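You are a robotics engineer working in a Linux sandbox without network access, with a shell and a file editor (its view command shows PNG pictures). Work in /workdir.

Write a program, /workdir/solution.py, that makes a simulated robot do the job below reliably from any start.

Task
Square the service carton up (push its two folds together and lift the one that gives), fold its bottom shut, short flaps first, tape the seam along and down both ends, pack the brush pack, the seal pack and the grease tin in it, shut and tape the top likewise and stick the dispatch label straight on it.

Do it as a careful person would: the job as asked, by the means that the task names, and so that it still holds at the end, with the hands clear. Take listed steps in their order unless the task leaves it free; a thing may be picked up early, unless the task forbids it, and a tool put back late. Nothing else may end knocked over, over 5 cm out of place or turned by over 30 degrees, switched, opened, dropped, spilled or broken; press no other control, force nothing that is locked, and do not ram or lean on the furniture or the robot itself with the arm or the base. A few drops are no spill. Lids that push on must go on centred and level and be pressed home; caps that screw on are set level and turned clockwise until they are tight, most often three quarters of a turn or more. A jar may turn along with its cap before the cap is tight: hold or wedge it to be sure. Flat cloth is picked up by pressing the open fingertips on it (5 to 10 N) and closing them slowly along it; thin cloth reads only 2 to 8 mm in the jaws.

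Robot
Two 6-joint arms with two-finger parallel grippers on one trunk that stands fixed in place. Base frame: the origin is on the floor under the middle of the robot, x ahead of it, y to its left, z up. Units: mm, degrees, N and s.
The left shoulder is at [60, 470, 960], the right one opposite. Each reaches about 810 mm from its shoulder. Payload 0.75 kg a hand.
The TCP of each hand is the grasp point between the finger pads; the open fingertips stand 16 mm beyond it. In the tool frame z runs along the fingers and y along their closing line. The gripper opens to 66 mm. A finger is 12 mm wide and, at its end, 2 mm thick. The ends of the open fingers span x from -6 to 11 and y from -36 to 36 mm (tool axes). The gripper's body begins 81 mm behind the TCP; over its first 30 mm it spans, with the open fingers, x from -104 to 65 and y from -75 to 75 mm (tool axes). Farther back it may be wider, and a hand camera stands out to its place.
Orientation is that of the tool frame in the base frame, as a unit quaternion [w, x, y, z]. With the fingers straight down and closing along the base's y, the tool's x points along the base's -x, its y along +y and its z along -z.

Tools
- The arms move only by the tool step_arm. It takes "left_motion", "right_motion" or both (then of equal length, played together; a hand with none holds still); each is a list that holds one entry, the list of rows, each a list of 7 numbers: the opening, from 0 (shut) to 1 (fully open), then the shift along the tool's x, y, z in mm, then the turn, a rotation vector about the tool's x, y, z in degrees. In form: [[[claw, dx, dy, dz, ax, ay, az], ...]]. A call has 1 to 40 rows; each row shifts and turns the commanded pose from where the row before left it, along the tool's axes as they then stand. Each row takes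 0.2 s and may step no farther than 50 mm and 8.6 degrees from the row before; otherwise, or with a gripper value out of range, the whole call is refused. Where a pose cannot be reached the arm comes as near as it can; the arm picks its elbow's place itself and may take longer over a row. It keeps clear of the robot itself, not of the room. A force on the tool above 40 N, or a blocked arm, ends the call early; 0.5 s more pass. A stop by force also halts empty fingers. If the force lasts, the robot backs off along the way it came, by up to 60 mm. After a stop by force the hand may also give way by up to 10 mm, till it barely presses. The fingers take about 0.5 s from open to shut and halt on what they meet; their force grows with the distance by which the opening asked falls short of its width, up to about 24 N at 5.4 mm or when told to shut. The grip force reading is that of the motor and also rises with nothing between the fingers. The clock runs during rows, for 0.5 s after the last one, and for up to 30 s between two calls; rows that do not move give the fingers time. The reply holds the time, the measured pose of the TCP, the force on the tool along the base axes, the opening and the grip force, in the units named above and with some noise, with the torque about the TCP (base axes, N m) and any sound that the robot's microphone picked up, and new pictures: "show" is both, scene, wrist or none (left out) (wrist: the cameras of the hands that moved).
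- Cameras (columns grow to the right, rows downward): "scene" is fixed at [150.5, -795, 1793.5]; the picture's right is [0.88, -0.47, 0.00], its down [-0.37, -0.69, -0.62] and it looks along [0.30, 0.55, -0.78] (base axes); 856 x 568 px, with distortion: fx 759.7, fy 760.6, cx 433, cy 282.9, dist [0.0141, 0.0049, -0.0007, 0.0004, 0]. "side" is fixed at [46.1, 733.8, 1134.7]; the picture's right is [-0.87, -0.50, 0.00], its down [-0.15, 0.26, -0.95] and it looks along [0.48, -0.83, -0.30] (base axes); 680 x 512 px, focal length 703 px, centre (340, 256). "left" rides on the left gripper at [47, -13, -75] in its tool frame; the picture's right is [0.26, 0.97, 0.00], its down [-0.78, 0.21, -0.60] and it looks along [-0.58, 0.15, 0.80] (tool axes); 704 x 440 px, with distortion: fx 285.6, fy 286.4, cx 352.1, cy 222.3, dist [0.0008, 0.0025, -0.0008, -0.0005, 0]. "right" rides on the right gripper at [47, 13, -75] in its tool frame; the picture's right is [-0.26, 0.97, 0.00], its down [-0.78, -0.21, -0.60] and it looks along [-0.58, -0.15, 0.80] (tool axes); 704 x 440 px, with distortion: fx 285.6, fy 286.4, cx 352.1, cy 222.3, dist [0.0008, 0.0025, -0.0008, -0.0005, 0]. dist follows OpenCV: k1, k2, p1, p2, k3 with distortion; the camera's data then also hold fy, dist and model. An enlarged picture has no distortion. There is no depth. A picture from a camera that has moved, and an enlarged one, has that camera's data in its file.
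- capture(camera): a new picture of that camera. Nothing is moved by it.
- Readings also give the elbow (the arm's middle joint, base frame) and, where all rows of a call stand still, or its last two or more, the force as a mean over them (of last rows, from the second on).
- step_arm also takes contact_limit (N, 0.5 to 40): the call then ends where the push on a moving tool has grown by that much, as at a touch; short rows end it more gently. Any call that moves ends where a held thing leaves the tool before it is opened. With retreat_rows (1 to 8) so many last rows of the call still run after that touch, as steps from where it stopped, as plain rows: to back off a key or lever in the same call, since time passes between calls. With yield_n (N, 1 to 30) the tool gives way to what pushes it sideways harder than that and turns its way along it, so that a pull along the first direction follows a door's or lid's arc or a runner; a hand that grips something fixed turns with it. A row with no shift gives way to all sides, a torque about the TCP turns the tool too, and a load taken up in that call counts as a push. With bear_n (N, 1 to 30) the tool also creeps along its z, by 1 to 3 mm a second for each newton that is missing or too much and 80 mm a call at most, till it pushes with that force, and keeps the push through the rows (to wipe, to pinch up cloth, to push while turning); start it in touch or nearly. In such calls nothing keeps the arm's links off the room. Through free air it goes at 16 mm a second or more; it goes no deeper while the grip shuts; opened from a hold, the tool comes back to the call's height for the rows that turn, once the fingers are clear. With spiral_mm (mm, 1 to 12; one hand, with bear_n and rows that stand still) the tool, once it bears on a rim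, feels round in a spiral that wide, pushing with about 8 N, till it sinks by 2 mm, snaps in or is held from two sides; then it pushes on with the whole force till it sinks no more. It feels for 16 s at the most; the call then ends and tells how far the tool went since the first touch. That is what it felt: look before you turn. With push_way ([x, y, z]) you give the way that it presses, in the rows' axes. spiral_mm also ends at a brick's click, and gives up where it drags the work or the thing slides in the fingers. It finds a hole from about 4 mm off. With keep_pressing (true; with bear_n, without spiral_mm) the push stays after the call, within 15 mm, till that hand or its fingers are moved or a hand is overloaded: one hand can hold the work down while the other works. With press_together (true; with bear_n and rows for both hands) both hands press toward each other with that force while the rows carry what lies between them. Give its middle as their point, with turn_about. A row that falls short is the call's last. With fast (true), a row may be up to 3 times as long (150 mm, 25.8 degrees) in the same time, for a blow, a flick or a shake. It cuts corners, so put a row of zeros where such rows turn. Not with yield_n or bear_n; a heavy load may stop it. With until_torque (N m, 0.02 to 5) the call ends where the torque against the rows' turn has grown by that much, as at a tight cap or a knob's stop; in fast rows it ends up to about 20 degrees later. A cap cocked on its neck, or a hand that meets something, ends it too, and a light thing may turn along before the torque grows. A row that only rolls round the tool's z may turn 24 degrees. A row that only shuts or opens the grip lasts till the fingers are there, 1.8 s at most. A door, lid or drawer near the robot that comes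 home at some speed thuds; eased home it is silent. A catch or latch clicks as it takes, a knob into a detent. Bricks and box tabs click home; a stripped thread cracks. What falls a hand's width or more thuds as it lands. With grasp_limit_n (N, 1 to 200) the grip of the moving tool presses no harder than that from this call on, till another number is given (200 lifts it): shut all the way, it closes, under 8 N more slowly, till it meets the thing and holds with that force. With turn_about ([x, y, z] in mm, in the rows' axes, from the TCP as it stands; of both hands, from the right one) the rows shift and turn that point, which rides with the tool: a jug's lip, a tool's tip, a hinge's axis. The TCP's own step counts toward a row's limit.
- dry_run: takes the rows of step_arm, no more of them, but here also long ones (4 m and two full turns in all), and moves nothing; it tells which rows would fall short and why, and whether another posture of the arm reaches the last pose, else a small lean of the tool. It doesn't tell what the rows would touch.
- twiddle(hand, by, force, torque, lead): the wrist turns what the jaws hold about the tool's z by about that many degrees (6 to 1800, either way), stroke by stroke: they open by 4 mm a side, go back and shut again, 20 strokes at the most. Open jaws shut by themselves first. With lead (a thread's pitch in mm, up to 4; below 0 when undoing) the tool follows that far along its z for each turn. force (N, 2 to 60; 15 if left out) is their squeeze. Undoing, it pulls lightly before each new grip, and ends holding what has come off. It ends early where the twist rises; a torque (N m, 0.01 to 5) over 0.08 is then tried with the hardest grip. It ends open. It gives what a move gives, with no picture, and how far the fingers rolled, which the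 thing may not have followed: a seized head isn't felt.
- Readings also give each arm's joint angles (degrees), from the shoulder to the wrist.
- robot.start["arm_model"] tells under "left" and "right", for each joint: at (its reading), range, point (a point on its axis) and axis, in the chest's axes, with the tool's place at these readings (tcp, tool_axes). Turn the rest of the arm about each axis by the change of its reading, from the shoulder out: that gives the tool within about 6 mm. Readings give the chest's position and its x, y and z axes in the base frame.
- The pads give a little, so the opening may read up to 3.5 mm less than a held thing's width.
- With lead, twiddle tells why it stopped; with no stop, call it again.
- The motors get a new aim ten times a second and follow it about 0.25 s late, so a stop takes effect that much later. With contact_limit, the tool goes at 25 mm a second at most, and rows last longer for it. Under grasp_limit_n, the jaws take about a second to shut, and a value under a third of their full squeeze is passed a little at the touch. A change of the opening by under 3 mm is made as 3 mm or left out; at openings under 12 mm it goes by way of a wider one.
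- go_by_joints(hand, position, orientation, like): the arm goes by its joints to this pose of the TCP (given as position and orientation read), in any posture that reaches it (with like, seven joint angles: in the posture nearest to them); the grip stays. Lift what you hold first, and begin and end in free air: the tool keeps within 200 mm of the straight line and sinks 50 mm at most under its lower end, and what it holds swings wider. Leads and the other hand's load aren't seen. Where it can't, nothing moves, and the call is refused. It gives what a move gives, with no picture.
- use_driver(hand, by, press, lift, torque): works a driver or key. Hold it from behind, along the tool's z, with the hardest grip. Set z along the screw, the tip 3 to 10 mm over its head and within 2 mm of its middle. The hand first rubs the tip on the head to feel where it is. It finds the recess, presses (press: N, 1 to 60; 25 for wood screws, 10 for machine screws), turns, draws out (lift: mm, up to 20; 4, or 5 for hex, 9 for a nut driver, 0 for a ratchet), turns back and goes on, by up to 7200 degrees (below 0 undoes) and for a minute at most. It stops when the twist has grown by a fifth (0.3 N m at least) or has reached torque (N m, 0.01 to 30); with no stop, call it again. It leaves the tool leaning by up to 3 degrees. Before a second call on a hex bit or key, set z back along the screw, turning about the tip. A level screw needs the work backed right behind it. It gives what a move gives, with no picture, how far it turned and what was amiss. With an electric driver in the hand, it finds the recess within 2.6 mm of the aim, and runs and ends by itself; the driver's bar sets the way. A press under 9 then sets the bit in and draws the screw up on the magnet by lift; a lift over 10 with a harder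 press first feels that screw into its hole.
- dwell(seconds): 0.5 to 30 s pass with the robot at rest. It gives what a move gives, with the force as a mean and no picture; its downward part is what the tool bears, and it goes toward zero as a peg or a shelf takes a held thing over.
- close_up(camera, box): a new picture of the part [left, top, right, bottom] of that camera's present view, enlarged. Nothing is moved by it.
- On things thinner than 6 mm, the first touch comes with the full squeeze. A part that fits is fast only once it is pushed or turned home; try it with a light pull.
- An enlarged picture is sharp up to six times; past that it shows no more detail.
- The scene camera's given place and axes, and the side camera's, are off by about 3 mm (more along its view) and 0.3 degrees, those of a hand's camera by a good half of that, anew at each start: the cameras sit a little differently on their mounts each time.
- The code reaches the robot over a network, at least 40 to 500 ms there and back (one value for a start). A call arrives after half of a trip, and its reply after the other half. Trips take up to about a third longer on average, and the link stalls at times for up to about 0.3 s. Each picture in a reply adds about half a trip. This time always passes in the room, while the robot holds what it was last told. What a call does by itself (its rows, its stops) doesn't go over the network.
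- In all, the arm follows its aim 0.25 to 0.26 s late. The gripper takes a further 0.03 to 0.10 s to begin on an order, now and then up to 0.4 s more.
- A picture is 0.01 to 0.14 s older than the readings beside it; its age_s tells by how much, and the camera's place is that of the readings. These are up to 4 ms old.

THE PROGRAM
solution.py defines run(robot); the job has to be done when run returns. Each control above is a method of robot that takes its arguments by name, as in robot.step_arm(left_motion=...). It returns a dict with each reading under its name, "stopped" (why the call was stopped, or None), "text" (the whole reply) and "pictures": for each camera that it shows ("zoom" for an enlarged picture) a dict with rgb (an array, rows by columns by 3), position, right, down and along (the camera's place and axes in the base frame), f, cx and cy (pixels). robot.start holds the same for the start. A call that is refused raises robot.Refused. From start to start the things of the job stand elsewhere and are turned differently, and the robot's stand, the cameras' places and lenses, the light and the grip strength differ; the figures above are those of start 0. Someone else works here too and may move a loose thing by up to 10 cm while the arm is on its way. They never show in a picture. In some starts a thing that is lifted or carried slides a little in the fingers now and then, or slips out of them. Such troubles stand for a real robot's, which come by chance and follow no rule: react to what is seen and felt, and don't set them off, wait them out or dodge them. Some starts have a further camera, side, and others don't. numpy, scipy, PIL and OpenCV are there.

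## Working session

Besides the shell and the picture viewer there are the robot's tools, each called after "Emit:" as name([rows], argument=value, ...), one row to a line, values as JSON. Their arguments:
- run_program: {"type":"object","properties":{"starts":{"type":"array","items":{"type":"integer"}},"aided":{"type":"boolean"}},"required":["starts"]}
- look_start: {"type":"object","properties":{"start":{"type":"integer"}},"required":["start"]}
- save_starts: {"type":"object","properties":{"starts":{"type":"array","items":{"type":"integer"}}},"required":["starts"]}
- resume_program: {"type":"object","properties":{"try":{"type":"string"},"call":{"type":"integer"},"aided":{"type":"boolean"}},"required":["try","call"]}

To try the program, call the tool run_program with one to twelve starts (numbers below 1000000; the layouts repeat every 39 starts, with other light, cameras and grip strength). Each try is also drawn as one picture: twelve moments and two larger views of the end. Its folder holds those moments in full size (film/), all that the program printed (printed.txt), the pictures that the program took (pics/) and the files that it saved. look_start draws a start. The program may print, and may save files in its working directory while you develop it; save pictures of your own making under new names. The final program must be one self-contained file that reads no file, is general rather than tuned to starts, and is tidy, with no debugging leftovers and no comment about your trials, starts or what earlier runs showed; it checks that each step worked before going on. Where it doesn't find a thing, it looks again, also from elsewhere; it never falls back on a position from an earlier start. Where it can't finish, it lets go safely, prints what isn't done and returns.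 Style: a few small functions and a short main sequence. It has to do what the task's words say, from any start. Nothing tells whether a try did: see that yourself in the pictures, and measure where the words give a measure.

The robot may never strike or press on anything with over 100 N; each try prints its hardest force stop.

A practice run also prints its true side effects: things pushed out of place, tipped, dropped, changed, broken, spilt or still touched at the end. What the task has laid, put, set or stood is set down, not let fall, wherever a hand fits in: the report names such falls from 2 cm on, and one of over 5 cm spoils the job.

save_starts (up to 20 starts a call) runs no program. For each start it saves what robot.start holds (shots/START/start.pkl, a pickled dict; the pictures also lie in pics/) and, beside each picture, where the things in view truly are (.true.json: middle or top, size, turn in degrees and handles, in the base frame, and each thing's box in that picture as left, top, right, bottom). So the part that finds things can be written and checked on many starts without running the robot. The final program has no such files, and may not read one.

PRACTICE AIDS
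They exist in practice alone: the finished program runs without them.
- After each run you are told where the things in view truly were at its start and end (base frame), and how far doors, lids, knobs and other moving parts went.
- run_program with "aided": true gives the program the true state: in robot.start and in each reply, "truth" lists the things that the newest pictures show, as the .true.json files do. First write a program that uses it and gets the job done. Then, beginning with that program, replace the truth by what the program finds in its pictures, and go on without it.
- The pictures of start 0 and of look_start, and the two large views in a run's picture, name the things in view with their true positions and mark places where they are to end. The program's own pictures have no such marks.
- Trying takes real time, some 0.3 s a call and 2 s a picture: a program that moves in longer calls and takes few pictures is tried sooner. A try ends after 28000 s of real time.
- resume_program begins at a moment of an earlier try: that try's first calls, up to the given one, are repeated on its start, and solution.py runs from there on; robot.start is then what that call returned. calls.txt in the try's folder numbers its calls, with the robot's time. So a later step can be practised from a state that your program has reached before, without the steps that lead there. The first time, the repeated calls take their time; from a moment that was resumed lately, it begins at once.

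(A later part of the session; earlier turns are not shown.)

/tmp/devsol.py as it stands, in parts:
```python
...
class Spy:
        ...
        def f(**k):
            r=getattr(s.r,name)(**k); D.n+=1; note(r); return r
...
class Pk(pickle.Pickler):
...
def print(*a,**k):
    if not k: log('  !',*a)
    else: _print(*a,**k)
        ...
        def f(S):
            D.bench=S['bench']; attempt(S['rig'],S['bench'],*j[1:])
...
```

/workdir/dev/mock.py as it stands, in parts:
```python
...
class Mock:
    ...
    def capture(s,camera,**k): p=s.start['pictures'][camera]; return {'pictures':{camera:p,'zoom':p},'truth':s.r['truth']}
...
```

```bash
cd /workdir && cat > solution.py <<'EOF'
def run(robot):
    print(robot.start["text"][:1500])
    for c in ("left", "right", "scene"):
        robot.capture(camera=c)
EOF
ls runs/114_start258/film | head -20; sed -n '345,379p' runs/114_start258/calls.txt | tr '\n' ';'
```

```text
00_0s.png
01_34s.png
02_70s.png
03_100s.png
04_163s.png
05_246s.png
06_349s.png
07_529s.png
08_782s.png
09_925s.png
10_1088s.png
11_1254s.png
345 1102.4 s step_arm;346 1104.8 s step_arm;347 1107.6 s step_arm;348 1112.2 s step_arm;349 1114.0 s step_arm;350 1116.6 s step_arm;351 1119.6 s step_arm;352 1128.3 s step_arm;353 1134.7 s step_arm;354 1137.9 s step_arm;355 1138.7 s step_arm;356 1141.6 s step_arm;357 1150.2 s step_arm;358 1155.6 s step_arm;359 1158.8 s step_arm;360 1160.3 s step_arm;361 1162.2 s step_arm;362 1164.2 s step_arm;363 1165.8 s step_arm;364 1166.7 s step_arm;365 1169.9 s step_arm;366 1171.5 s step_arm;367 1172.5 s step_arm;368 1175.3 s step_arm;369 1176.1 s step_arm;370 1179.3 s step_arm;371 1180.0 s step_arm;372 1180.8 s step_arm;373 1184.2 s step_arm;374 1186.0 s step_arm;375 1188.0 s step_arm;376 1190.1 s step_arm;377 1191.7 s step_arm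;378 1192.7 s step_arm;379 1196.0 s step_arm;
```

Emit:
resume_program(try="114_start258", call=410)

```text
start 258: the program ran to its end; ended at 1254 s after 3 calls; force stops 12, the hardest at 40 N; side effects: none; picture: runs/115_start258/film.png
truly, at the start (base frame, mm): service carton middle [341.0, -97.0, 742.0], turned -102.0 degrees; brush pack middle [293.0, 130.0, 755.0], turned -103.0 degrees; service carton inside top [298.0, -88.0, 818.0], turned -102.0 degrees; seal pack middle [423.0, 265.0, 753.0], turned 0.0 degrees; grease tin middle [454.0, 364.0, 757.0], turned -72.0 degrees; dispatch label middle [417.0, 146.0, 815.0], turned -108.0 degrees; service carton left wall middle [348.0, -62.0, 748.0], turned to 2.0 degrees (shut 90.0, open 0.0); service carton left top flap middle [431.0, -80.0, 748.0], turned to 0.0 degrees (shut 90.0, open 0.0); service carton left bottom flap middle [265.0, -45.0, 748.0], turned to 0.0 degrees (shut 90.0, open 0.0); service carton front top flap middle [428.0, -115.0, 742.0], turned to 0.0 degrees (shut 90.0, open 0.0); service carton front bottom flap middle [254.0, -79.0, 742.0], turned to 0.0 degrees (shut 90.0, open 0.0); service carton back wall middle [311.0, -244.0, 751.0], turned to 178.0 degrees (shut 90.0, open 0.0); label feeder middle [442.0, 138.0, 777.0], turned -108.0 degrees; service carton back top flap middle [398.0, -262.0, 751.0], turned to 0.0 degrees (shut 90.0, open 0.0); service carton back bottom flap middle [224.0, -226.0, 751.0], turned to 0.0 degrees (shut 90.0, open 0.0); service carton right wall middle [304.0, -278.0, 744.0], turned to 2.0 degrees (shut 90.0, open 0.0)
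truly, at the end (base frame, mm): service carton middle [423.0, -54.0, 853.0], turned -99.0 degrees; brush pack middle [388.0, 375.0, 755.0], turned 90.0 degrees; service carton inside top [366.0, -122.0, 855.0], turned -99.0 degrees; grease tin middle [454.0, 364.0, 757.0], turned -72.0 degrees; dispatch label middle [418.0, 147.0, 815.0], turned -109.0 degrees; service carton left wall middle [410.0, -128.0, 965.0], turned to 88.8 degrees (shut 90.0, open 0.0); service carton left top flap middle [494.0, -142.0, 965.0], turned to -0.0 degrees (shut 90.0, open 0.0); service carton left bottom flap middle [364.0, -120.0, 927.0], turned to 90.0 degrees (shut 90.0, open 0.0); service carton front top flap middle [510.0, -68.0, 853.0], turned to -0.3 degrees (shut 90.0, open 0.0); service carton back wall middle [397.0, -206.0, 854.0], turned to 91.2 degrees (shut 90.0, open 0.0); service carton back top flap middle [485.0, -220.0, 854.0], turned to 0.5 degrees (shut 90.0, open 0.0); service carton front bottom flap middle [366.0, -83.0, 854.0], turned to 90.3 degrees (shut 90.0, open 0.0); service carton back bottom flap middle [354.0, -160.0, 853.0], turned to 90.2 degrees (shut 90.0, open 0.0); label feeder middle [443.0, 139.0, 777.0], turned -109.0 degrees; service carton right bottom flap middle [363.0, -124.0, 780.0], turned to 90.0 degrees (shut 90.0, open 0.0); service carton right wall middle [409.0, -132.0, 742.0], turned to 88.8 degrees (shut 90.0, open 0.0)
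truly, parts that move: service carton left wall turns from 90 (shut) to 0 (open) degrees: 2 at the start, 2 to 128.5 on the way, 88.8 at the end; service carton left top flap turns from 90 (shut) to 0 (open) degrees: 0 at the start, 0 to 0 on the way, -0 at the end; service carton left bottom flap turns from 90 (shut) to 0 (open) degrees: 0 at the start, 0 to 123.7 on the way, 90 at the end; service carton front top flap turns from 90 (shut) to 0 (open) degrees: 0 at the start, -0.3 to 2.9 on the way, -0.3 at the end; service carton front bottom flap turns from 90 (shut) to 0 (open) degrees: 0 at the start, -1.5 to 90.3 on the way, 90.3 at the end; service carton back wall turns from 90 (shut) to 0 (open) degrees: 178 at the start, 51.5 to 178 on the way, 91.2 at the end; service carton back top flap turns from 90 (shut) to 0 (open) degrees: 0 at the start, -1.2 to 1.5 on the way, 0.5 at the end; service carton back bottom flap turns from 90 (shut) to 0 (open) degrees: 0 at the start, -17 to 90.3 on the way, 90.2 at the end
time_s: 1253.6
left_position: [448.0, -14.5, 1040.9]
left_orientation: [-0.082, 0.102, 0.702, -0.7]
left_wrist_force: [1.1, -0.9, -4.1]
left_moment: [-0.1, 0.05, -0.15]
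left_width: 66.0
left_grasp_force: 0.1
left_joint angles: [33.6, 42.0, 0.0, 67.7, -83.9, -72.5, 157.7]
left_elbow: [264.0, 335.3, 1143.0]
right_position: [427.1, -254.5, 1056.6]
right_orientation: [-0.007, -0.027, 0.707, 0.707]
right_wrist_force: [1.3, -0.6, -3.6]
right_moment: [-0.04, -0.03, -0.08]
right_width: 65.8
right_grasp_force: 0.2
right_joint angles: [2.4, 15.0, 0.0, 111.3, -90.2, -90.3, 142.0]
right_elbow: [194.9, -463.9, 1234.0]
left joints allow a turn about the tool's z of: [330.0, -10.0]
chest position: [0.2, 0.1, 959.9]
chest axes: [[1.0, 0.0, 0.0], [0.0, 1.0, 0.0], [0.0, 0.0, 1.0]]
stops so far: 12, the hardest at 40 N
```

View /workdir/runs/114_start261/film.png

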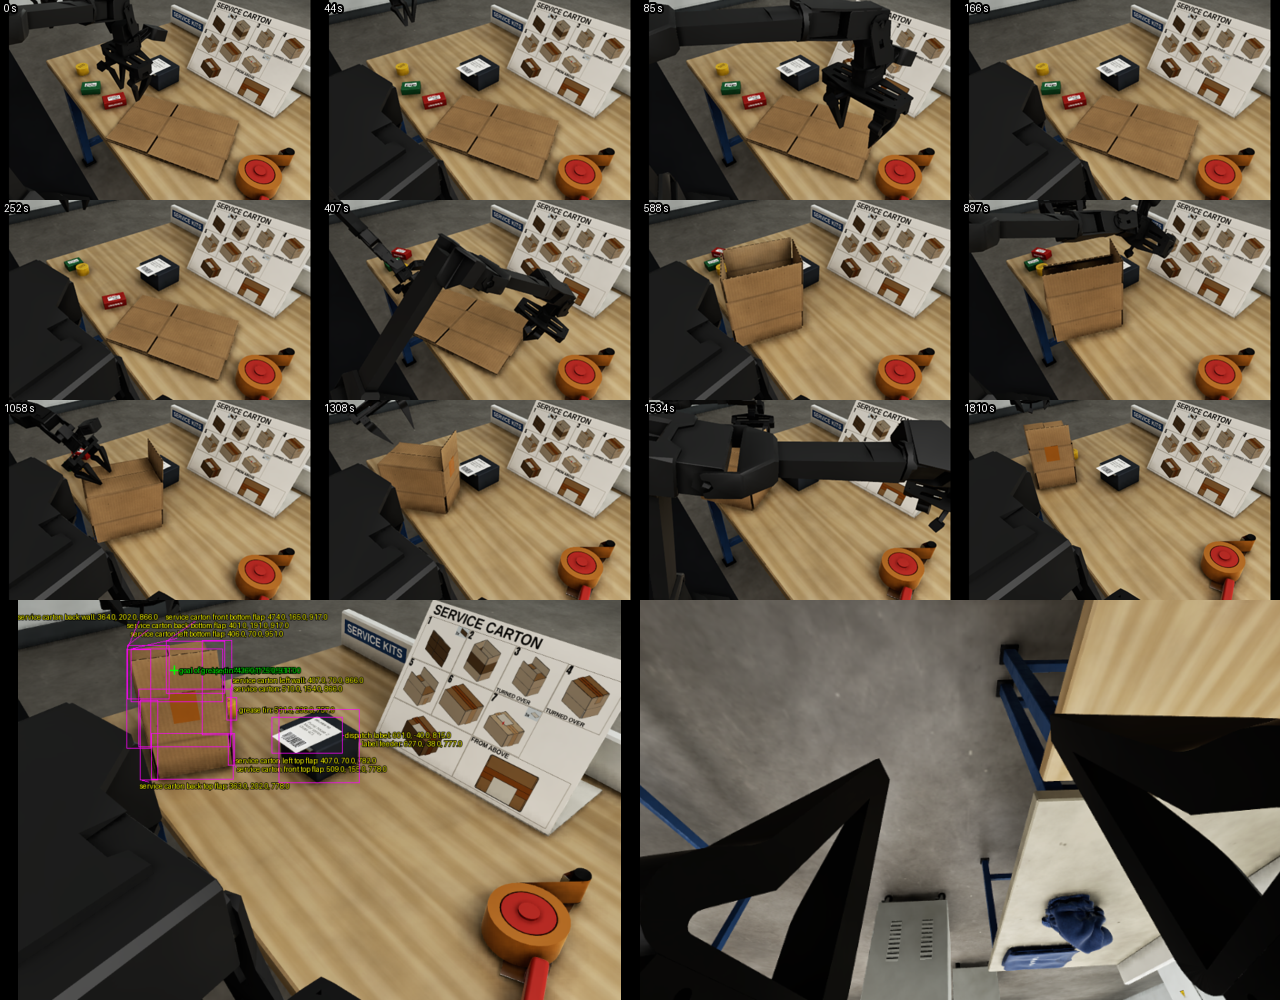

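```bash
cd /workdir && cat src/[a-z]_*.py > solution.py; cat src/k_tape.py
```

```text
# ---------------------------------------------------------------- taping

def gun_grasp(arm, pose):
    """Joint angles that take the lying tape gun by its handle, from behind."""
    G = rot(Z * pose[2])
    ways = [arm.solve(V(*pose[:2], TABLE + 29) + G @ (GRIP - 2 * X), G @ rot(Y * -tilt) @ DOWN) for tilt in (35, 31, 27, 23)]
    return max(ways, key=lambda q: min(ease(q), 3))


def take_gun(rig, bench):
    """Pick the tape gun up in a light grip, so that it sinks till its handle bears on the hand, then grip it hard."""
    right, pose = rig.right, bench.locate(rig, GUN, rig.right)
    way = right.ascent(gun_grasp(right, pose), TABLE + 100)[::-1]
    right.opening = 50
    rig.hover(right, *right.place(way[0]), way[0][4] < 0)
    bench.confirm(rig, GUN, right)
    rig.trace(right, way, 50)
    rig.grip(right, 0, 13)
    if abs(right.width - 22) > 4:
        raise Failed("the tape gun is not in the hand")
    if not bench.gun_in_use and norm((pose - bench.gun_home)[:2]) > 25:
        bench.gun_home = pose
    right.taken_at, bench.gun_in_use = gun_grasp(right, bench.gun_home), True
    rig.trace(right, way[::-1], 60)
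    rig.grip(right, 0)
    rig.rise(right)


GUN_EDGES = np.concatenate([level(ring(55, 35.5, 7.5), 24), level(ring(55, 35.5, 7.5), -24), level(ring(38, 35.5, 7.5), 24),
                            [[V(85.3, 30.7, z), V(130.6, -55.6, z)] for z in (24, -24)],
                            level(ring(12, *ROLLER[:2]), 25), [[ROLLER + V(12, 0, z) for z in (24, -24)]]])

GUN_FACES = np.concatenate([solid(oblong(76, 76), -23, 23) @ rot(Z * a) + V(35.5, 7.5, 0) for a in (0, 45)]
                           + [[sheet(V(85.3, 30.7, -23), V(45.3, -86.3, 0), 46 * Z)]])


class Pass:
    """One pass of the tape gun over the carton. The tape is heard to rip off the roll as it is laid, and to snap."""

    def __init__(self, rig, box, side):
        self.rig, self.box, self.side, self.hold, self.grip = rig, box, side, HOLD, GRIP

    def pose(self, s, z, lean, force=0, l=0):
        """Pressing on the carton makes the roller drift to the right, which is allowed for."""
        p, R = gun_pose(self.box, s, z, lean, self.hold, self.grip)
        return p + (l + self.side + force / 3) * self.box.l, R, -force * Z

    def roll(self, speed, *goals, touching=True):
        """Take the gun through these poses; tells whether tape was laid on the way."""
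        before = len(self.rig.heard)
        self.rig.go(speed, 25, touching, right=[self.pose(*goal) for goal in goals])
        return "rip" in self.rig.heard[before:]

    def aimed(self, view, turn):
        """The view without the robot, and with its camera's place and aim set by the carton."""
        def carton(x):
            return [(P - view.p) @ rot(x[:3]).T + view.p + x[3:] for P in self.box.model(self.box.state())]

        view = without_robot(view)
        x, share = fit_edges([view], carton, [0] * 6, (turn, turn, turn, 4, 4, 3))
        if share > .6:
            view.p, view.R = view.p - rot(-x[:3]) @ x[3:], rot(-x[:3]) @ view.R
        return view

    def sight(self):
        """Measure how the gun sits in the jaws, from the left hand and from the fixed camera."""
        def seat(x):
            return rot(x[3:]) @ self.hold, self.grip - x[:3]

        def gun(x):
            hold, grip = seat(x)
            return [rig.right.p + (P - grip) @ hold @ rig.right.R.T for P in (GUN_EDGES, GUN_FACES)]

        rig = self.rig
        views = self.aimed(rig.view(rig.left), .5), self.aimed(rig.overview(self.box.at(-60, 0, 50), 420), .01)
        fits = [fit_edges(views, gun, (slid, 0, 0, 0, 0, 0), (6, 3, 3, 1.5, 3, 2.5)) for slid in (0, -14, 14)]
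        x, share = max(fits, key=lambda fit: fit[1] - abs(fit[0][0]) / 700)
        if share > .65:
            self.hold, self.grip = seat(x)

    def far_end(self):
        """Dab the tape on. A steady push would only twist the gun in the jaws, which even the dab does a little."""
        right = self.rig.right
        self.rig.swing(right, right.solve(*self.pose(-95, 50, 0, 0, -170)[:2], False), 120)
        self.roll(100, (-95, 45, 0, 0, -25), touching=False)
        self.sight()
        self.roll(80, (-100, 40, 0), (-136, 26, 0), (-143, 0, -2), touching=False)
        for depth in (36, 43, 50, 57):
            self.roll(40, (-145, -14, -2), touching=False)
            laid = self.roll(140, (depth - 123, -14, -2)) | self.roll(60, (-130, -12, -2))
            if laid:
                break
        self.roll(50, (-131, 34, -1), (-104, 42, -3), touching=False)
        return laid

    def along(self):
        """Roll along the seam; halfway, the left hand makes way."""
        rig, box = self.rig, self.box
        self.sight()
        self.roll(30, (-101, 19, -3), touching=False)
        laid = [self.roll(30, (-100, 13, -3), (-97, 13, -3, 18), (-32, 13, -3, 18))]
        rig.go(80, left=[holding(box), holding(box, z=30), aside(box, z=30), aside(box, z=12)])
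        rig.go(40, left=aside(box, z=4))
        rig.go(40, left=aside(box, 18))
        laid += [self.roll(35, (32, 13, -3, 17)), self.roll(35, (97, 13, -3, 13))]
        self.roll(40, (106, 44, 0))
        return all(laid)

    def near_end(self):
        """Roll down the near wall; if no tape takes, the roller is short of the wall or beside the seam's line."""
        lean, side = near_lean(self.box), self.side
        self.rig.follow(self.rig.right, gun_turn(self.rig.right, self.box, 41, self.hold, self.grip), 200)
        self.roll(60, (140, 34, lean - 8), (142, 0, lean), touching=False)
        for self.side, s in ((side, 111), (side, 101), (side - 13, 105), (side + 13, 105)):
            self.roll(30, (136, -10, lean), touching=False)
            if self.roll(60, (s, -10, lean)) | self.roll(30, (s - 2, -36, lean)):
                return True
            self.roll(60, (136, -36, lean))
        return False

    def cut(self):
        """Tip the gun till its blade meets the tape, and take it away."""
        self.roll(60, (108, -38, 58), (107, -38, 50), (105, -38, 43))
        self.roll(60, (150, -32, 44), (150, 44, 50))
        self.rig.follow(self.rig.right, gun_turn(self.rig.right, self.box, 41, self.hold, self.grip)[::-1], 200)
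        self.roll(100, (100, 90, 0), touching=False)


def lay_tape(rig, box, side):
    """Roll the tape up the far end, along the seam and down the near end; tells whether it lies there in one piece."""
    rig.heard, one = "", Pass(rig, box, side)
    whole = one.far_end() & one.along() & one.near_end() and "snap" not in rig.heard
    one.cut()
    rig.go(80, left=[aside(box), aside(box, z=50)])
    return whole


def return_gun(rig, bench):
    """Put the tape gun back; if it has slipped from the hand and lies elsewhere, pick it up again first."""
    if rig.right.taken_at is None:
        off = bench.locate(rig, GUN, rig.right) - bench.gun_home
        if norm(off[:2]) > 30 or abs(wrap(off[2])) > 15:
            take_gun(rig, bench)
    if rig.right.taken_at is not None:
        put_back(rig, rig.right)
    bench.at[GUN], bench.gun_in_use = bench.gun_home, False


def tape_seam(rig, bench):
    """Tape the long flaps shut. The tape takes only near the seam, so a further pass runs a little to one side."""
    for side in (0, 6, -6):
        recentre(rig, bench)
        press_longs(rig, bench.box)
        take_gun(rig, bench)
        whole = lay_tape(rig, bench.box.bent(left=90, right=90), side)
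        try:
            attempt(rig, bench, return_gun)
        except Failed as trouble:
            print(f"Not done: putting the tape gun back, as {trouble}.")
            let_go(rig)
        if look_at_box(rig, bench, rig.left, rig.right, left=90, right=90).taped() and whole:
            return
    raise Failed("the tape does not take all along the seam")
```

```bash
cd /workdir && cat mk.sh r.sh s.sh g.sh && cat src/y_main.py && echo "dict(stop='flip')" > cfg.txt && ./mk.sh main && awk '$2>1040 && $2<1320' runs/114_start261/calls.txt | awk '{printf "%s:%s:%s ", $1,$2,substr($4,1,5)}'; ls runs/114_start261/pics | tail -60 | tr '\n' ' '
```

```text
#!/bin/bash
# mk.sh a b..: src/*.py + dev/dbg.py + dev/a.py ... -> solution.py
cd /workdir; cat src/[a-y]_*.py dev/dbg.py $(for f in "$@"; do echo dev/$f.py; done) > solution.py; python3 -m py_compile solution.py
#!/bin/bash
# r.sh run stage [extra cfg]: prepare resume after that stage; prints the call number
cd /workdir; d=$(ls -d runs/$1* | head -1); echo "dict(state='/workdir/$d/st_$2.pkl',$3)" > cfg.txt; ./mk.sh main; echo $(basename $d) $(grep "=== $2 done" $d/log.txt)
#!/bin/bash
# s.sh N [cols] [lines]: summary of runs N
cd /workdir; for d in runs/$1*; do echo "$(basename $d): $(grep '===' $d/log.txt | tail -1 | cut -c5-) $(grep -E '> lay_tape|> take_gun' $d/log.txt | sed 's/  > lay_tape //; s/  > take_gun grip /g/; s/ q\[.*//; s/([0-9]*s)//; s/True/T/; s/False/F/' | tr '\n' ' ')"; grep -E "EXC|^  !" $d/log.txt | sed "s/a move was stopped: stopped in row//; s/the force on the tool passed its limit at//; s/ (the readings.*one//; s/; the commanded pose is now the measured one//; s/; trying again//; s/  */ /g; s/\[ /[/g; s/[(']//g; s/),//g" | cut -c1-${2:-150} | uniq | tail -${3:-4}; done
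#!/bin/bash
# g.sh run from-regex n [cols]: n log lines from the first match on
cd /workdir; sed 's/stopped in row/row/; s/the force on the tool//; s/ (the readings.*//; s/  */ /g; s/\[ /[/g; s/, / /g; s/heard: //' runs/$1/log.txt | grep -m1 -A$3 -E "$2" | tail -n ${5:-999} | cut -c1-${4:-160}
# ---------------------------------------------------------------- the job

def back_off(rig, arm):
    if arm.taken_at is not None and arm.width > 15:
        put_back(rig, arm)
    else:
        rig.release(arm, 15)
        rig.move(40, **{arm.side: (arm.p - 12 * arm.R[:, 2] + 8 * Z, arm.R)})


def let_go(rig):
    """Put back what the hands hold, ease their grip and take them up, clear of everything."""
    for arm, step in itertools.product((rig.right, rig.left), (back_off, Rig.rise)):
        for _ in range(4):
            arm.push = 0 * Z
            arm.anchor()
            try:
                step(rig, arm)
                break
            except Failed as trouble:
                print(f"{trouble} while letting go")


def attempt(rig, bench, step, *arguments):
    """Do a step; if it fails, let go, look at the carton, and begin it again."""
    for _ in range(3):
        try:
            return step(rig, bench, *arguments)
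        except Failed as trouble:
            print(f"{trouble}; trying again")
            let_go(rig)
            if bench.box:
                look_at_box(rig, bench, rig.left, rig.right)
            elif step is stand_up:
                look_at_tube(rig, bench)
    return step(rig, bench, *arguments)


JOB = [("squaring the carton up", square_up),
       ("standing it up", stand_up),
       ("folding the bottom's short flaps", fold_shorts),
       ("folding the bottom's long flaps", fold_longs),
       ("taping the bottom", tape_seam),
       ("turning the carton over", turn_over),
       ("opening the top wide", spread_longs),
       ("packing the brush pack", pack, BRUSH),
       ("packing the seal pack", pack, SEAL),
       ("packing the grease tin", pack, TIN),
       ("sliding the carton back in place", back_in_place),
       ("folding the top's short flaps", fold_shorts),
       ("folding the top's long flaps", fold_longs),
       ("taping the top", tape_seam),
       ("sticking the label on", stick_label),
       ("drawing the hands back", lambda rig, bench: rig.park(rig.left, rig.right))]


308:1042.0:step_ 309:1044.1:step_ 310:1045.9:step_ 311:1051.0:step_ 312:1052.1:dwell 313:1052.2:captu 314:1053.1:step_ 315:1058.0:step_ 316:1058.3:close 317:1063.9:step_ 318:1067.6:step_ 319:1068.7:dwell 320:1068.8:captu 321:1069.0:close 322:1072.8:step_ 323:1077.3:step_ 324:1078.4:dwell 325:1078.5:captu 326:1083.7:step_ 327:1083.8:close 328:1089.5:step_ 329:1093.1:step_ 330:1096.2:step_ 331:1099.4:step_ 332:1102.5:step_ 333:1104.1:step_ 334:1107.8:step_ 335:1116.4:step_ 336:1120.3:step_ 337:1122.4:step_ 338:1123.6:dwell 339:1123.7:captu 340:1124.0:close 341:1126.9:step_ 342:1128.1:step_ 343:1129.3:step_ 344:1130.8:step_ 345:1131.8:step_ 346:1133.0:step_ 347:1134.7:step_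 348:1135.9:step_ 349:1137.1:step_ 350:1138.9:step_ 351:1141.1:step_ 352:1142.2:dwell 353:1142.4:captu 354:1142.6:close 355:1144.3:step_ 356:1148.6:step_ 357:1152.8:step_ 358:1153.9:step_ 359:1155.5:step_ 360:1158.1:step_ 361:1160.8:step_ 362:1162.4:step_ 363:1166.3:step_ 364:1167.4:go_by 365:1171.9:step_ 366:1174.6:step_ 367:1175.6:step_ 368:1176.8:step_ 369:1178.5:step_ 370:1179.7:step_ 371:1181.3:step_ 372:1182.6:step_ 373:1184.2:step_ 374:1185.6:step_ 375:1187.5:step_ 376:1188.7:step_ 377:1190.3:step_ 378:1191.5:step_ 379:1193.5:step_ 380:1194.8:step_ 381:1196.4:step_ 382:1197.6:step_ 383:1200.8:step_ 384:1203.5:step_ 385:1208.4:step_ 386:1209.6:go_by 387:1213.4:step_ 388:1214.8:step_ 389:1217.2:step_ 390:1225.9:step_ 391:1231.4:step_ 392:1237.2:step_ 393:1239.4:step_ 394:1241.2:step_ 395:1245.9:step_ 396:1247.7:step_ 397:1255.1:step_ 398:1256.2:dwell 399:1256.4:captu 400:1264.3:step_ 401:1264.4:close 402:1273.1:step_ 403:1275.1:step_ 404:1276.2:dwell 405:1276.3:captu 406:1288.3:step_ 407:1289.5:dwell 408:1289.6:captu 409:1292.5:step_ 410:1293.6:dwell 411:1293.7:captu 412:1302.5:step_ 413:1303.5:step_ 414:1303.8:close 415:1308.3:step_ 416:1309.5:dwell 417:1309.6:captu 418:1314.0:step_ 419:1315.1:dwell 420:1315.2:captu 461_right.json 461_right.png 464_right.json 464_right.png 467_zoom.json 467_zoom.png 471_left.json 471_left.png 474_left.json 474_left.png 485_right.json 485_right.png 487_zoom.json 487_zoom.png 490_left.json 490_left.png 505_right.json 505_right.png 508_zoom.json 508_zoom.png 512_right.json 512_right.png 513_zoom.json 513_zoom.png 524_left.json 524_left.png 525_zoom.json 525_zoom.png 541_left.json 541_left.png 542_zoom.json 542_zoom.png 562_right.json 562_right.png 564_zoom.json 564_zoom.png 568_left.json 568_left.png 584_right.json 584_right.png 587_zoom.json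 587_zoom.png 591_right.json 591_right.png 592_zoom.json 592_zoom.png 602_left.json 602_left.png 603_zoom.json 603_zoom.png 619_left.json 619_left.png 620_zoom.json 620_zoom.png 643_right.json 643_right.png 646_zoom.json 646_zoom.png 650_left.json 650_left.png 
```

Emit:
run_program(starts=[258,261], aided=true)

```text
start 258: the program ran to its end; ended at 1362 s after 436 calls; force stops 12, the hardest at 40 N; side effects: sk label feed is still touched; picture: runs/116_start258/film.png
truly, at the start (base frame, mm): service carton middle [341.0, -97.0, 742.0], turned -102.0 degrees; brush pack middle [293.0, 130.0, 755.0], turned -103.0 degrees; service carton inside top [298.0, -88.0, 818.0], turned -102.0 degrees; seal pack middle [423.0, 265.0, 753.0], turned 0.0 degrees; grease tin middle [454.0, 364.0, 757.0], turned -72.0 degrees; dispatch label middle [417.0, 146.0, 815.0], turned -108.0 degrees; service carton left wall middle [348.0, -62.0, 748.0], turned to 2.0 degrees (shut 90.0, open 0.0); service carton left top flap middle [431.0, -80.0, 748.0], turned to 0.0 degrees (shut 90.0, open 0.0); service carton left bottom flap middle [265.0, -45.0, 748.0], turned to 0.0 degrees (shut 90.0, open 0.0); service carton front top flap middle [428.0, -115.0, 742.0], turned to 0.0 degrees (shut 90.0, open 0.0); service carton front bottom flap middle [254.0, -79.0, 742.0], turned to 0.0 degrees (shut 90.0, open 0.0); service carton back wall middle [311.0, -244.0, 751.0], turned to 178.0 degrees (shut 90.0, open 0.0); label feeder middle [442.0, 138.0, 777.0], turned -108.0 degrees; service carton back top flap middle [398.0, -262.0, 751.0], turned to 0.0 degrees (shut 90.0, open 0.0); service carton back bottom flap middle [224.0, -226.0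, 751.0], turned to 0.0 degrees (shut 90.0, open 0.0); service carton right wall middle [304.0, -278.0, 744.0], turned to 2.0 degrees (shut 90.0, open 0.0)
truly, at the end (base frame, mm): service carton middle [424.0, -50.0, 853.0], turned -96.0 degrees; brush pack middle [390.0, 349.0, 755.0], turned 87.0 degrees; service carton inside top [371.0, -122.0, 855.0], turned -96.0 degrees; seal pack middle [423.0, 265.0, 753.0], turned 0.0 degrees; grease tin middle [454.0, 364.0, 757.0], turned -72.0 degrees; dispatch label middle [419.0, 145.0, 815.0], turned -108.0 degrees; service carton back wall middle [407.0, -203.0, 854.0], turned to 91.4 degrees (shut 90.0, open 0.0); service carton back top flap middle [495.0, -213.0, 854.0], turned to -0.7 degrees (shut 90.0, open 0.0); service carton front top flap middle [512.0, -60.0, 853.0], turned to -0.5 degrees (shut 90.0, open 0.0); service carton back bottom flap middle [361.0, -159.0, 853.0], turned to 90.2 degrees (shut 90.0, open 0.0); service carton front bottom flap middle [369.0, -83.0, 854.0], turned to 90.3 degrees (shut 90.0, open 0.0); service carton left wall middle [415.0, -124.0, 965.0], turned to 88.6 degrees (shut 90.0, open 0.0); service carton left top flap middle [500.0, -134.0, 965.0], turned to 0.0 degrees (shut 90.0, open 0.0); service carton left bottom flap middle [369.0, -119.0, 927.0], turned to 90.0 degrees (shut 90.0, open 0.0); service carton right bottom flap middle [368.0, -124.0, 780.0], turned to 90.0 degrees (shut 90.0, open 0.0); service carton right wall middle [415.0, -130.0, 742.0], turned to 88.6 degrees (shut 90.0, open 0.0)
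truly, parts that move: service carton left wall turns from 90 (shut) to 0 (open) degrees: 2 at the start, 2 to 127.7 on the way, 88.6 at the end; service carton left top flap turns from 90 (shut) to 0 (open) degrees: 0 at the start, 0 to 0 on the way, 0 at the end; service carton left bottom flap turns from 90 (shut) to 0 (open) degrees: 0 at the start, 0 to 130.7 on the way, 90 at the end; service carton front top flap turns from 90 (shut) to 0 (open) degrees: 0 at the start, -0.5 to 5.7 on the way, -0.5 at the end; service carton front bottom flap turns from 90 (shut) to 0 (open) degrees: 0 at the start, -5.1 to 90.4 on the way, 90.3 at the end; service carton back wall turns from 90 (shut) to 0 (open) degrees: 178 at the start, 52.3 to 178 on the way, 91.4 at the end; service carton back top flap turns from 90 (shut) to 0 (open) degrees: 0 at the start, -2 to 1.5 on the way, -0.7 at the end; service carton back bottom flap turns from 90 (shut) to 0 (open) degrees: 0 at the start, -16.6 to 90.4 on the way, 90.2 at the end
EXC Failed('the hands cannot close on the carton')

start 261: the program ran to its end; ended at 1317 s after 399 calls; force stops 0; side effects: none; picture: runs/116_start261/film.png
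truly, at the start (base frame, mm): service carton middle [460.0, -240.0, 742.0], turned -61.0 degrees; brush pack middle [408.0, -65.0, 755.0], turned -16.0 degrees; service carton inside top [421.0, -262.0, 818.0], turned -61.0 degrees; seal pack middle [373.0, 60.0, 753.0], turned 151.0 degrees; grease tin middle [398.0, 201.0, 757.0], turned 18.0 degrees; dispatch label middle [601.0, -40.0, 815.0], turned -86.0 degrees; service carton left bottom flap middle [369.0, -251.0, 748.0], turned to 0.0 degrees (shut 90.0, open 0.0); service carton front bottom flap middle [383.0, -283.0, 742.0], turned to 0.0 degrees (shut 90.0, open 0.0); service carton left wall middle [443.0, -209.0, 748.0], turned to 2.0 degrees (shut 90.0, open 0.0); service carton back bottom flap middle [455.0, -414.0, 751.0], turned to 0.0 degrees (shut 90.0, open 0.0); service carton right bottom flap middle [476.0, -443.0, 744.0], turned to -0.0 degrees (shut 90.0, open 0.0); service carton back wall middle [533.0, -371.0, 751.0], turned to 178.0 degrees (shut 90.0, open 0.0); service carton left top flap middle [518.0, -168.0, 748.0], turned to 0.0 degrees (shut 90.0, open 0.0); service carton front top flap middle [538.0, -197.0, 742.0], turned to 0.0 degrees (shut 90.0, open 0.0); service carton back top flap middle [611.0, -328.0, 751.0], turned to 0.0 degrees (shut 90.0, open 0.0); red tape gun middle [526.0, -613.0, 769.0], turned 27.0 degrees
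truly, at the end (base frame, mm): service carton middle [419.0, -83.0, 792.0], turned -17.0 degrees; brush pack middle [448.0, 334.0, 755.0], turned -59.0 degrees; service carton inside top [396.0, -156.0, 748.0], turned -17.0 degrees; seal pack middle [382.0, 268.0, 753.0], turned 179.0 degrees; grease tin middle [398.0, 199.0, 757.0], turned 18.0 degrees; dispatch label middle [601.0, -40.0, 815.0], turned -86.0 degrees; service carton front top flap middle [419.0, -83.0, 881.0], turned to -0.1 degrees (shut 90.0, open 0.0); service carton left top flap middle [290.0, -124.0, 877.0], turned to 0.0 degrees (shut 90.0, open 0.0); service carton back top flap middle [375.0, -230.0, 881.0], turned to -0.2 degrees (shut 90.0, open 0.0); service carton right top flap middle [503.0, -190.0, 877.0], turned to 0.5 degrees (shut 90.0, open 0.0); service carton left wall middle [290.0, -124.0, 792.0], turned to 89.1 degrees (shut 90.0, open 0.0); service carton back wall middle [375.0, -230.0, 792.0], turned to 90.9 degrees (shut 90.0, open 0.0); service carton left bottom flap middle [327.0, -134.0, 746.0], turned to 89.9 degrees (shut 90.0, open 0.0); service carton front bottom flap middle [407.0, -119.0, 742.0], turned to 90.3 degrees (shut 90.0, open 0.0); service carton right wall middle [504.0, -190.0, 792.0], turned to 89.1 degrees (shut 90.0, open 0.0); service carton back bottom flap middle [386.0, -194.0, 742.0], turned to 90.2 degrees (shut 90.0, open 0.0)
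truly, parts that move: service carton left bottom flap turns from 90 (shut) to 0 (open) degrees: 0 at the start, 0 to 124.8 on the way, 89.9 at the end; service carton front bottom flap turns from 90 (shut) to 0 (open) degrees: 0 at the start, -1.5 to 90.3 on the way, 90.3 at the end; service carton left wall turns from 90 (shut) to 0 (open) degrees: 2 at the start, 2 to 129.6 on the way, 89.1 at the end; service carton back bottom flap turns from 90 (shut) to 0 (open) degrees: 0 at the start, -17.1 to 90.3 on the way, 90.2 at the end; service carton right bottom flap turns from 90 (shut) to 0 (open) degrees: -0 at the start, -0 to 132.7 on the way, 89.9 at the end; service carton back wall turns from 90 (shut) to 0 (open) degrees: 178 at the start, 50.4 to 178 on the way, 90.9 at the end; service carton left top flap turns from 90 (shut) to 0 (open) degrees: 0 at the start, 0 to 0 on the way, 0 at the end; service carton front top flap turns from 90 (shut) to 0 (open) degrees: 0 at the start, -0.3 to 5.2 on the way, -0.1 at the end
```

```bash
cd /workdir && cat src/[a-z]_*.py > solution.py; ./g.sh 116_start258 "=== tape done" 26 220; grep "===" runs/116_start258/log.txt | tail -3; echo; cat dev/dbg.py | head -80
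```

```text
=== tape done call=369 t=1188
 > choose_site [340. -175. 169.] score 14 
#370 carry:1641 L[538 -55 1105] e[2 2 -6] F[5 -9 -1] w66.0 c[385 -96 866] y165 t90 W89 B90,90,90,90 T0,.,2,.
#372 carry:1641 L[382 -47 1030] e[3 2 -20] F[8 -8 -2] w66.0 c[385 -96 866] y165 t90 W89 B90,90,90,90 T0,0,2,.
#373 carry:1641 L[377 -51 941] e[-2 -2 7] F[-2 2 2] w66.0 
#374 carry:1641 L[383 -49 936] e[3 0 2] F[0 0 3] w66.0 
#378 carry:1641 R[319 -279 936] e[0 1 2] F[2 0 4] w65.8 c[385 -96 866] y165 t90 W89 B90,90,90,90 T.,0,2,-1
#379 carry:1643 L[374 -76 911] e[1 -3 7] F[-3 28 4] w66.0 R[328 -257 904] e[2 -1 0] F[-10 -20 3] w65.8 c[386 -95 866] y165 t90 W89 B90,90,90,90 T.,0,1,-1
#380 carry:1647 L[370 -35 884] e[0 -2 3] F[-4 21 2] w66.0 R[358 -222 882] e[4 -1 1] F[-5 -19 6] w65.8 c[416 -55 900] y5 t90 W89 B90,90,90,90 T.,0,0,-1
#381 carry:1648 L[371 -33 854] e[1 -1 3] F[-3 22 3] w66.0 R[358 -221 852] e[4 0 1] F[-4 -18 5] w65.8 c[417 -55 870] y-4 t90 W89 B90,90,90,90 T.,0,0,-1
#382 carry:1650 L[371 -9 878] e[-2 -1 -3] F[4 -4 -7] w66.0 R[353 -247 879] e[1 -1 -2] F[4 1 -9] w65.8 c[424 -54 853] y-97 t89 W89 B90,90,90,90 T.,.,0,-1
#383 carry:1641 L[372 -7 1053] e[2 2 3] F[2 -1 -4] w66.0 c[424 -54 853] y-97 t89 W89 B90,90,90,90 T0,1,.,-1
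#385 carry:1641 L[447 -14 1055] e[-2 0 5] F[-9 6 1] w66.0 c[424 -54 853] y-97 t89 W89 B90,90,90,90 T0,.,0,-1
#386 carry:1641 L[451 -15 889] e[2 -1 8] F[-11 9 9] w66.0 
#387 carry:1641 L[450 -15 890] e[1 0 9] F[-7 5 15] w66.0 
#388 carry:1641 R[350 -247 1051] e[-2 1 1] F[0 1 -6] w65.8 c[424 -54 853] y-97 t89 W89 B90,90,90,90 T0,.,0,.
#391 carry:1641 R[428 -248 881] e[1 5 0] F[-6 -1 4] w65.8 c[424 -54 853] y-97 t89 W89 B90,90,90,90 T0,.,0,-1
#392 carry:1643 L[459 -18 891] e[13 21 40] F[6 -5 2] w66.0 R[428 -245 861] e[-2 -17 10] F[6 1 -5] w65.8 STOP row 5 (left hand): passed its limit at 40 N
#393 carry:1643 L[463 -20 892] e[16 19 41] F[7 -6 2] w66.0 R[430 -241 855] e[0 -13 4] F[0 2 -1] w65.8 STOP row 8 (left hand): passed its limit at 40 N
#394 carry:1643 L[467 -30 891] e[21 9 40] F[-4 1 2] w66.0 R[429 -226 851] e[-1 1 0] F[-1 0 1] w65.8 STOP row 10 (left hand): passed its limit at 40 N (the reading c[424 -50 853] y-96 t89 W89 B90,90,90,90 T0,.,0,-1
 ! the hands cannot close on the carton; trying again
#396 back_off:1898 R[428 -239 854] e[-1 -1 -5] F[6 1 -7] w65.8 
#397 let_go:1908 R[428 -242 1053] e[0 -3 3] F[-1 1 -4] w65.8 c[424 -50 853] y-96 t89 W89 B90,90,90,90 T0,1,0,.
#399 back_off:1898 L[467 -19 891] e[-3 -1 -9] F[9 -8 -5] w66.0 
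#400 let_go:1908 L[471 -15 1048] e[4 4 -2] F[1 0 -5] w66.0 c[424 -50 853] y-96 t89 W89 B90,90,90,90 T0,.,0,-1
#402 carry:1641 L[451 -12 893] e[3 2 12] F[-8 4 4] w66.0 c[424 -50 853] y-96 t89 W89 B90,90,90,90 T0,.,0,.
#403 carry:1641 L[454 -14 890] e[5 0 9] F[-10 11 12] w66.0 c[424 -50 853] y-96 t89 W89 B90,90,90,90 T0,1,0,.
=== shorts done call=240 t=794
=== longs done call=287 t=984
=== tape done call=369 t=1188

# ---- development harness
import pickle, os, traceback, time
np.set_printoptions(precision=1, suppress=True, linewidth=200)
class D:
    f=None; n=0; truth={}; seen={}; views=[]; rig=None; quiet=False
def log(*a):
    if D.f is None: D.f=open('log.txt','a')
    print(*a,file=D.f,flush=True)
def note(r):
    D.truth={t['name'].replace('service carton ','').replace('service ',''):t for t in r.get('truth',[])}; D.seen.update(D.truth)
class Spy:
    def __init__(s,r): s.r=r; s.start=r.start; s.Refused=r.Refused; note(r.start)
    def __getattr__(s,name):
        def f(**k):
            r=getattr(s.r,name)(**k); D.n+=1; note(r); return r
        return f
def cstate():
    T=D.truth; o=''
    if 'carton' in T: o+=f"c{T['carton']['centre']} y{T['carton']['yaw']} t{T['carton']['tilt']} "
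    g=lambda k:f"{T[k]['now']:.0f}".replace('-0','0') if k in T else '.'
    return o.replace('.0','')+'W'+(g('left wall') if 'left wall' in T else g('right wall'))+''.join(' '+e[0].upper()+','.join(g(f'{w} {e} flap') for w in('left','right','front','back')) for e in('bottom','top'))
def where():
    F=[f for f in traceback.extract_stack()[:-2] if f.name not in('go','move','follow','swing','park','run','_move','<module>','main','f','g','<lambda>','dev','rise','hover','roll','touch','trace') and 'solution' in f.filename]
    return f'{F[-1].name[:14]}:{F[-1].lineno}' if F else ''
_m=Rig.move
def _move(s,*a,**k):
    h0=len(s.heard); r=_m(s,*a,**k); o=f"#{D.n} {where()}"
    for h in SHOULDER:
        if k.get(h) is not None:
            g=k[h][-1] if isinstance(k[h],list) else k[h]; A=s.arms[h]
            o+=f" {h[0].upper()}{A.p.round().astype(int)} e{(A.p-g[0]).round().astype(int)} F{V(*s.reply[h+'_wrist_force']).round().astype(int)} w{A.width:.1f}"
    t=D.truth.get('red tape gun')
    if getattr(D,'bench',None) and D.bench.box and s.right.taken_at is not None and t and 'handles' in t and k.get('right') is not None:
        B=Box(truebox(),D.bench.box.height); c=V(*t['centre']); h=V(*t['handles'][0]); g=np.degrees(np.arctan2((h-c)@B.u,(h-c)[2]))-11.2; c_,s_=cs(g); c-=B.at()
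        o+=f" gun{g:.0f} roller{V(c@B.u-141.5*s_+50.5*c_,c@B.l+141.5/88*((c+B.at()-h)@B.l),c[2]-141.5*c_-50.5*s_).round().astype(int)} t{t['tilt']:.0f}"
    if 'put_in' in where() or 'take:' in where() or 'set_d' in where():
        for n in('brush pack','seal pack','grease tin'):
            t=D.truth.get(n)
            if t and norm(V(*t['centre'])-A.p)<150: o+=f" {n[0]}{V(*t['centre']).astype(int)}y{t['yaw']:.0f}t{t['tilt']:.0f}"
    t=D.truth.get('dispatch label')
    if t and 'label' in where(): o+=f" lab{V(*t['centre']).astype(int)}y{t['yaw']:.0f}t{t['tilt']:.0f}"
    c=cstate(); c,D.c=('' if c==getattr(D,'c','') else c),c
    if (not D.quiet and 'view_from' not in o and 'views_of' not in o and 'look_at' not in o and (c or min(A.p[2] for A in s.arms.values() if k.get(A.side) is not None)<1030 or 'gun' in o)) or r: log(o,'STOP '+(str(r)[:90] if r!='out of reach' else s.reply['text'].split('out of reach')[1].split('\n')[0][42:150]) if r else '',s.heard[h0:][:60],c)
    return r
Rig.move=_move
def keep(v,tag=''):
    D.views.append(dict(n=D.n,tag=tag or where(),name=v.name,q=v.q,K=v.K,dist=v.dist,given=v.given,p=v.p,R=v.R,jpg=cv2.imencode('.jpg',v.rgb[...,::-1],[cv2.IMWRITE_JPEG_QUALITY,95])[1],truth=dict(D.truth),seen=dict(D.seen))); return v
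_v,_o=Rig.view,Rig.overview
Rig.view=lambda s,*a,**k:keep(_v(s,*a,**k))
Rig.overview=lambda s,*a,**k:keep(_o(s,*a,**k))
def snap(name,P,size=400):
    for cam in('scene','side'):
        if not hasattr(D,cam): setattr(D,cam,View(cam,D.rig.robot.capture(camera=cam)['pictures'][cam]))
        c=getattr(D,cam); fr=V(*c.rgb.shape[1::-1]); half=fr*min(.5,size*c.K[0,0]/norm(P-c.p)/fr[1]/2); m=np.clip(c.project(P),half,fr-half)
        r=D.rig.robot.close_up(camera=cam,box=[int(v) for v in(*(m-half),*(m+half))]); cv2.imwrite(f'{name}_{cam[1]}.png',r['pictures']['zoom']['rgb'][...,::-1])
    log('   snap',name,cstate())
def run(robot):
    robot=Spy(robot)
    try: dev(robot)
    except Exception as e: log('EXC',repr(e),[(f.name,f.lineno) for f in traceback.extract_tb(e.__traceback__) if 'solution' in f.filename][2:]); _print('EXC',repr(e)[:150])
    finally: pickle.dump((D.views,D.seen,D.rig and D.rig.errors),open('views.pkl','wb'))
import io
KINDS={k.name:k for k in(BRUSH,SEAL,TIN,LABEL,GUN,FLAT,LEAFLET)}
class Pk(pickle.Pickler):
    def persistent_id(s,o):
        if isinstance(o,Kind): return o.name
        if isinstance(o,Spy): return 'robot'
def save_state(S,name):
    D.last=name; B=S['bench'].box
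    if B: B.views=list(B.views)
    S['n']=D.n; S['seen']=D.seen; S['stage']=name; sc=S['rig'].reply; S['rig'].reply={k:v for k,v in sc.items() if k not in('pictures',)}
    flat=lambda o:{'__c':type(o).__name__,**{k:flat(v) for k,v in vars(o).items() if k!='log'}} if type(o).__name__ in('Rig','Arm','Bench','Box','Folds','View') else ({k:flat(v) for k,v in o.items()} if type(o) is dict else [flat(v) for v in o] if type(o) is list else o)
    with open(f'st_{name}.pkl','wb') as f: Pk(f).dump(flat(S))
    log(f'=== {name} done call={D.n} t={sc["time_s"]:.0f}')
def load_state(path,robot):
    class U(pickle.Unpickler):
        def persistent_load(s,i): return robot if i=='robot' else KINDS[i]
    def un(o):
        if type(o) is list: return [un(v) for v in o]
        if type(o) is not dict: return o
```

```bash
cd /workdir && python3 - <<'EOF'
from PIL import Image
import glob
fs=[f for f in sorted(glob.glob('runs/114_start261/pics/*.png')) if 315<=int(f.split('/')[-1][:3])<=402]
print([f.split('/')[-1] for f in fs])
ims=[Image.open(f).convert('RGB').resize((427,280)) for f in fs][:12]
W=Image.new('RGB',(427*3,280*((len(ims)+2)//3)))
for i,m in enumerate(ims): W.paste(m,(427*(i%3),280*(i//3)))
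W.save('/tmp/m.png')
EOF
```

```text
['318_right.png', '320_zoom.png', '325_left.png', '343_right.png', '346_zoom.png', '350_left.png', '362_right.png', '366_zoom.png', '370_right.png', '371_zoom.png', '375_right.png', '377_zoom.png', '390_left.png', '391_zoom.png']
```

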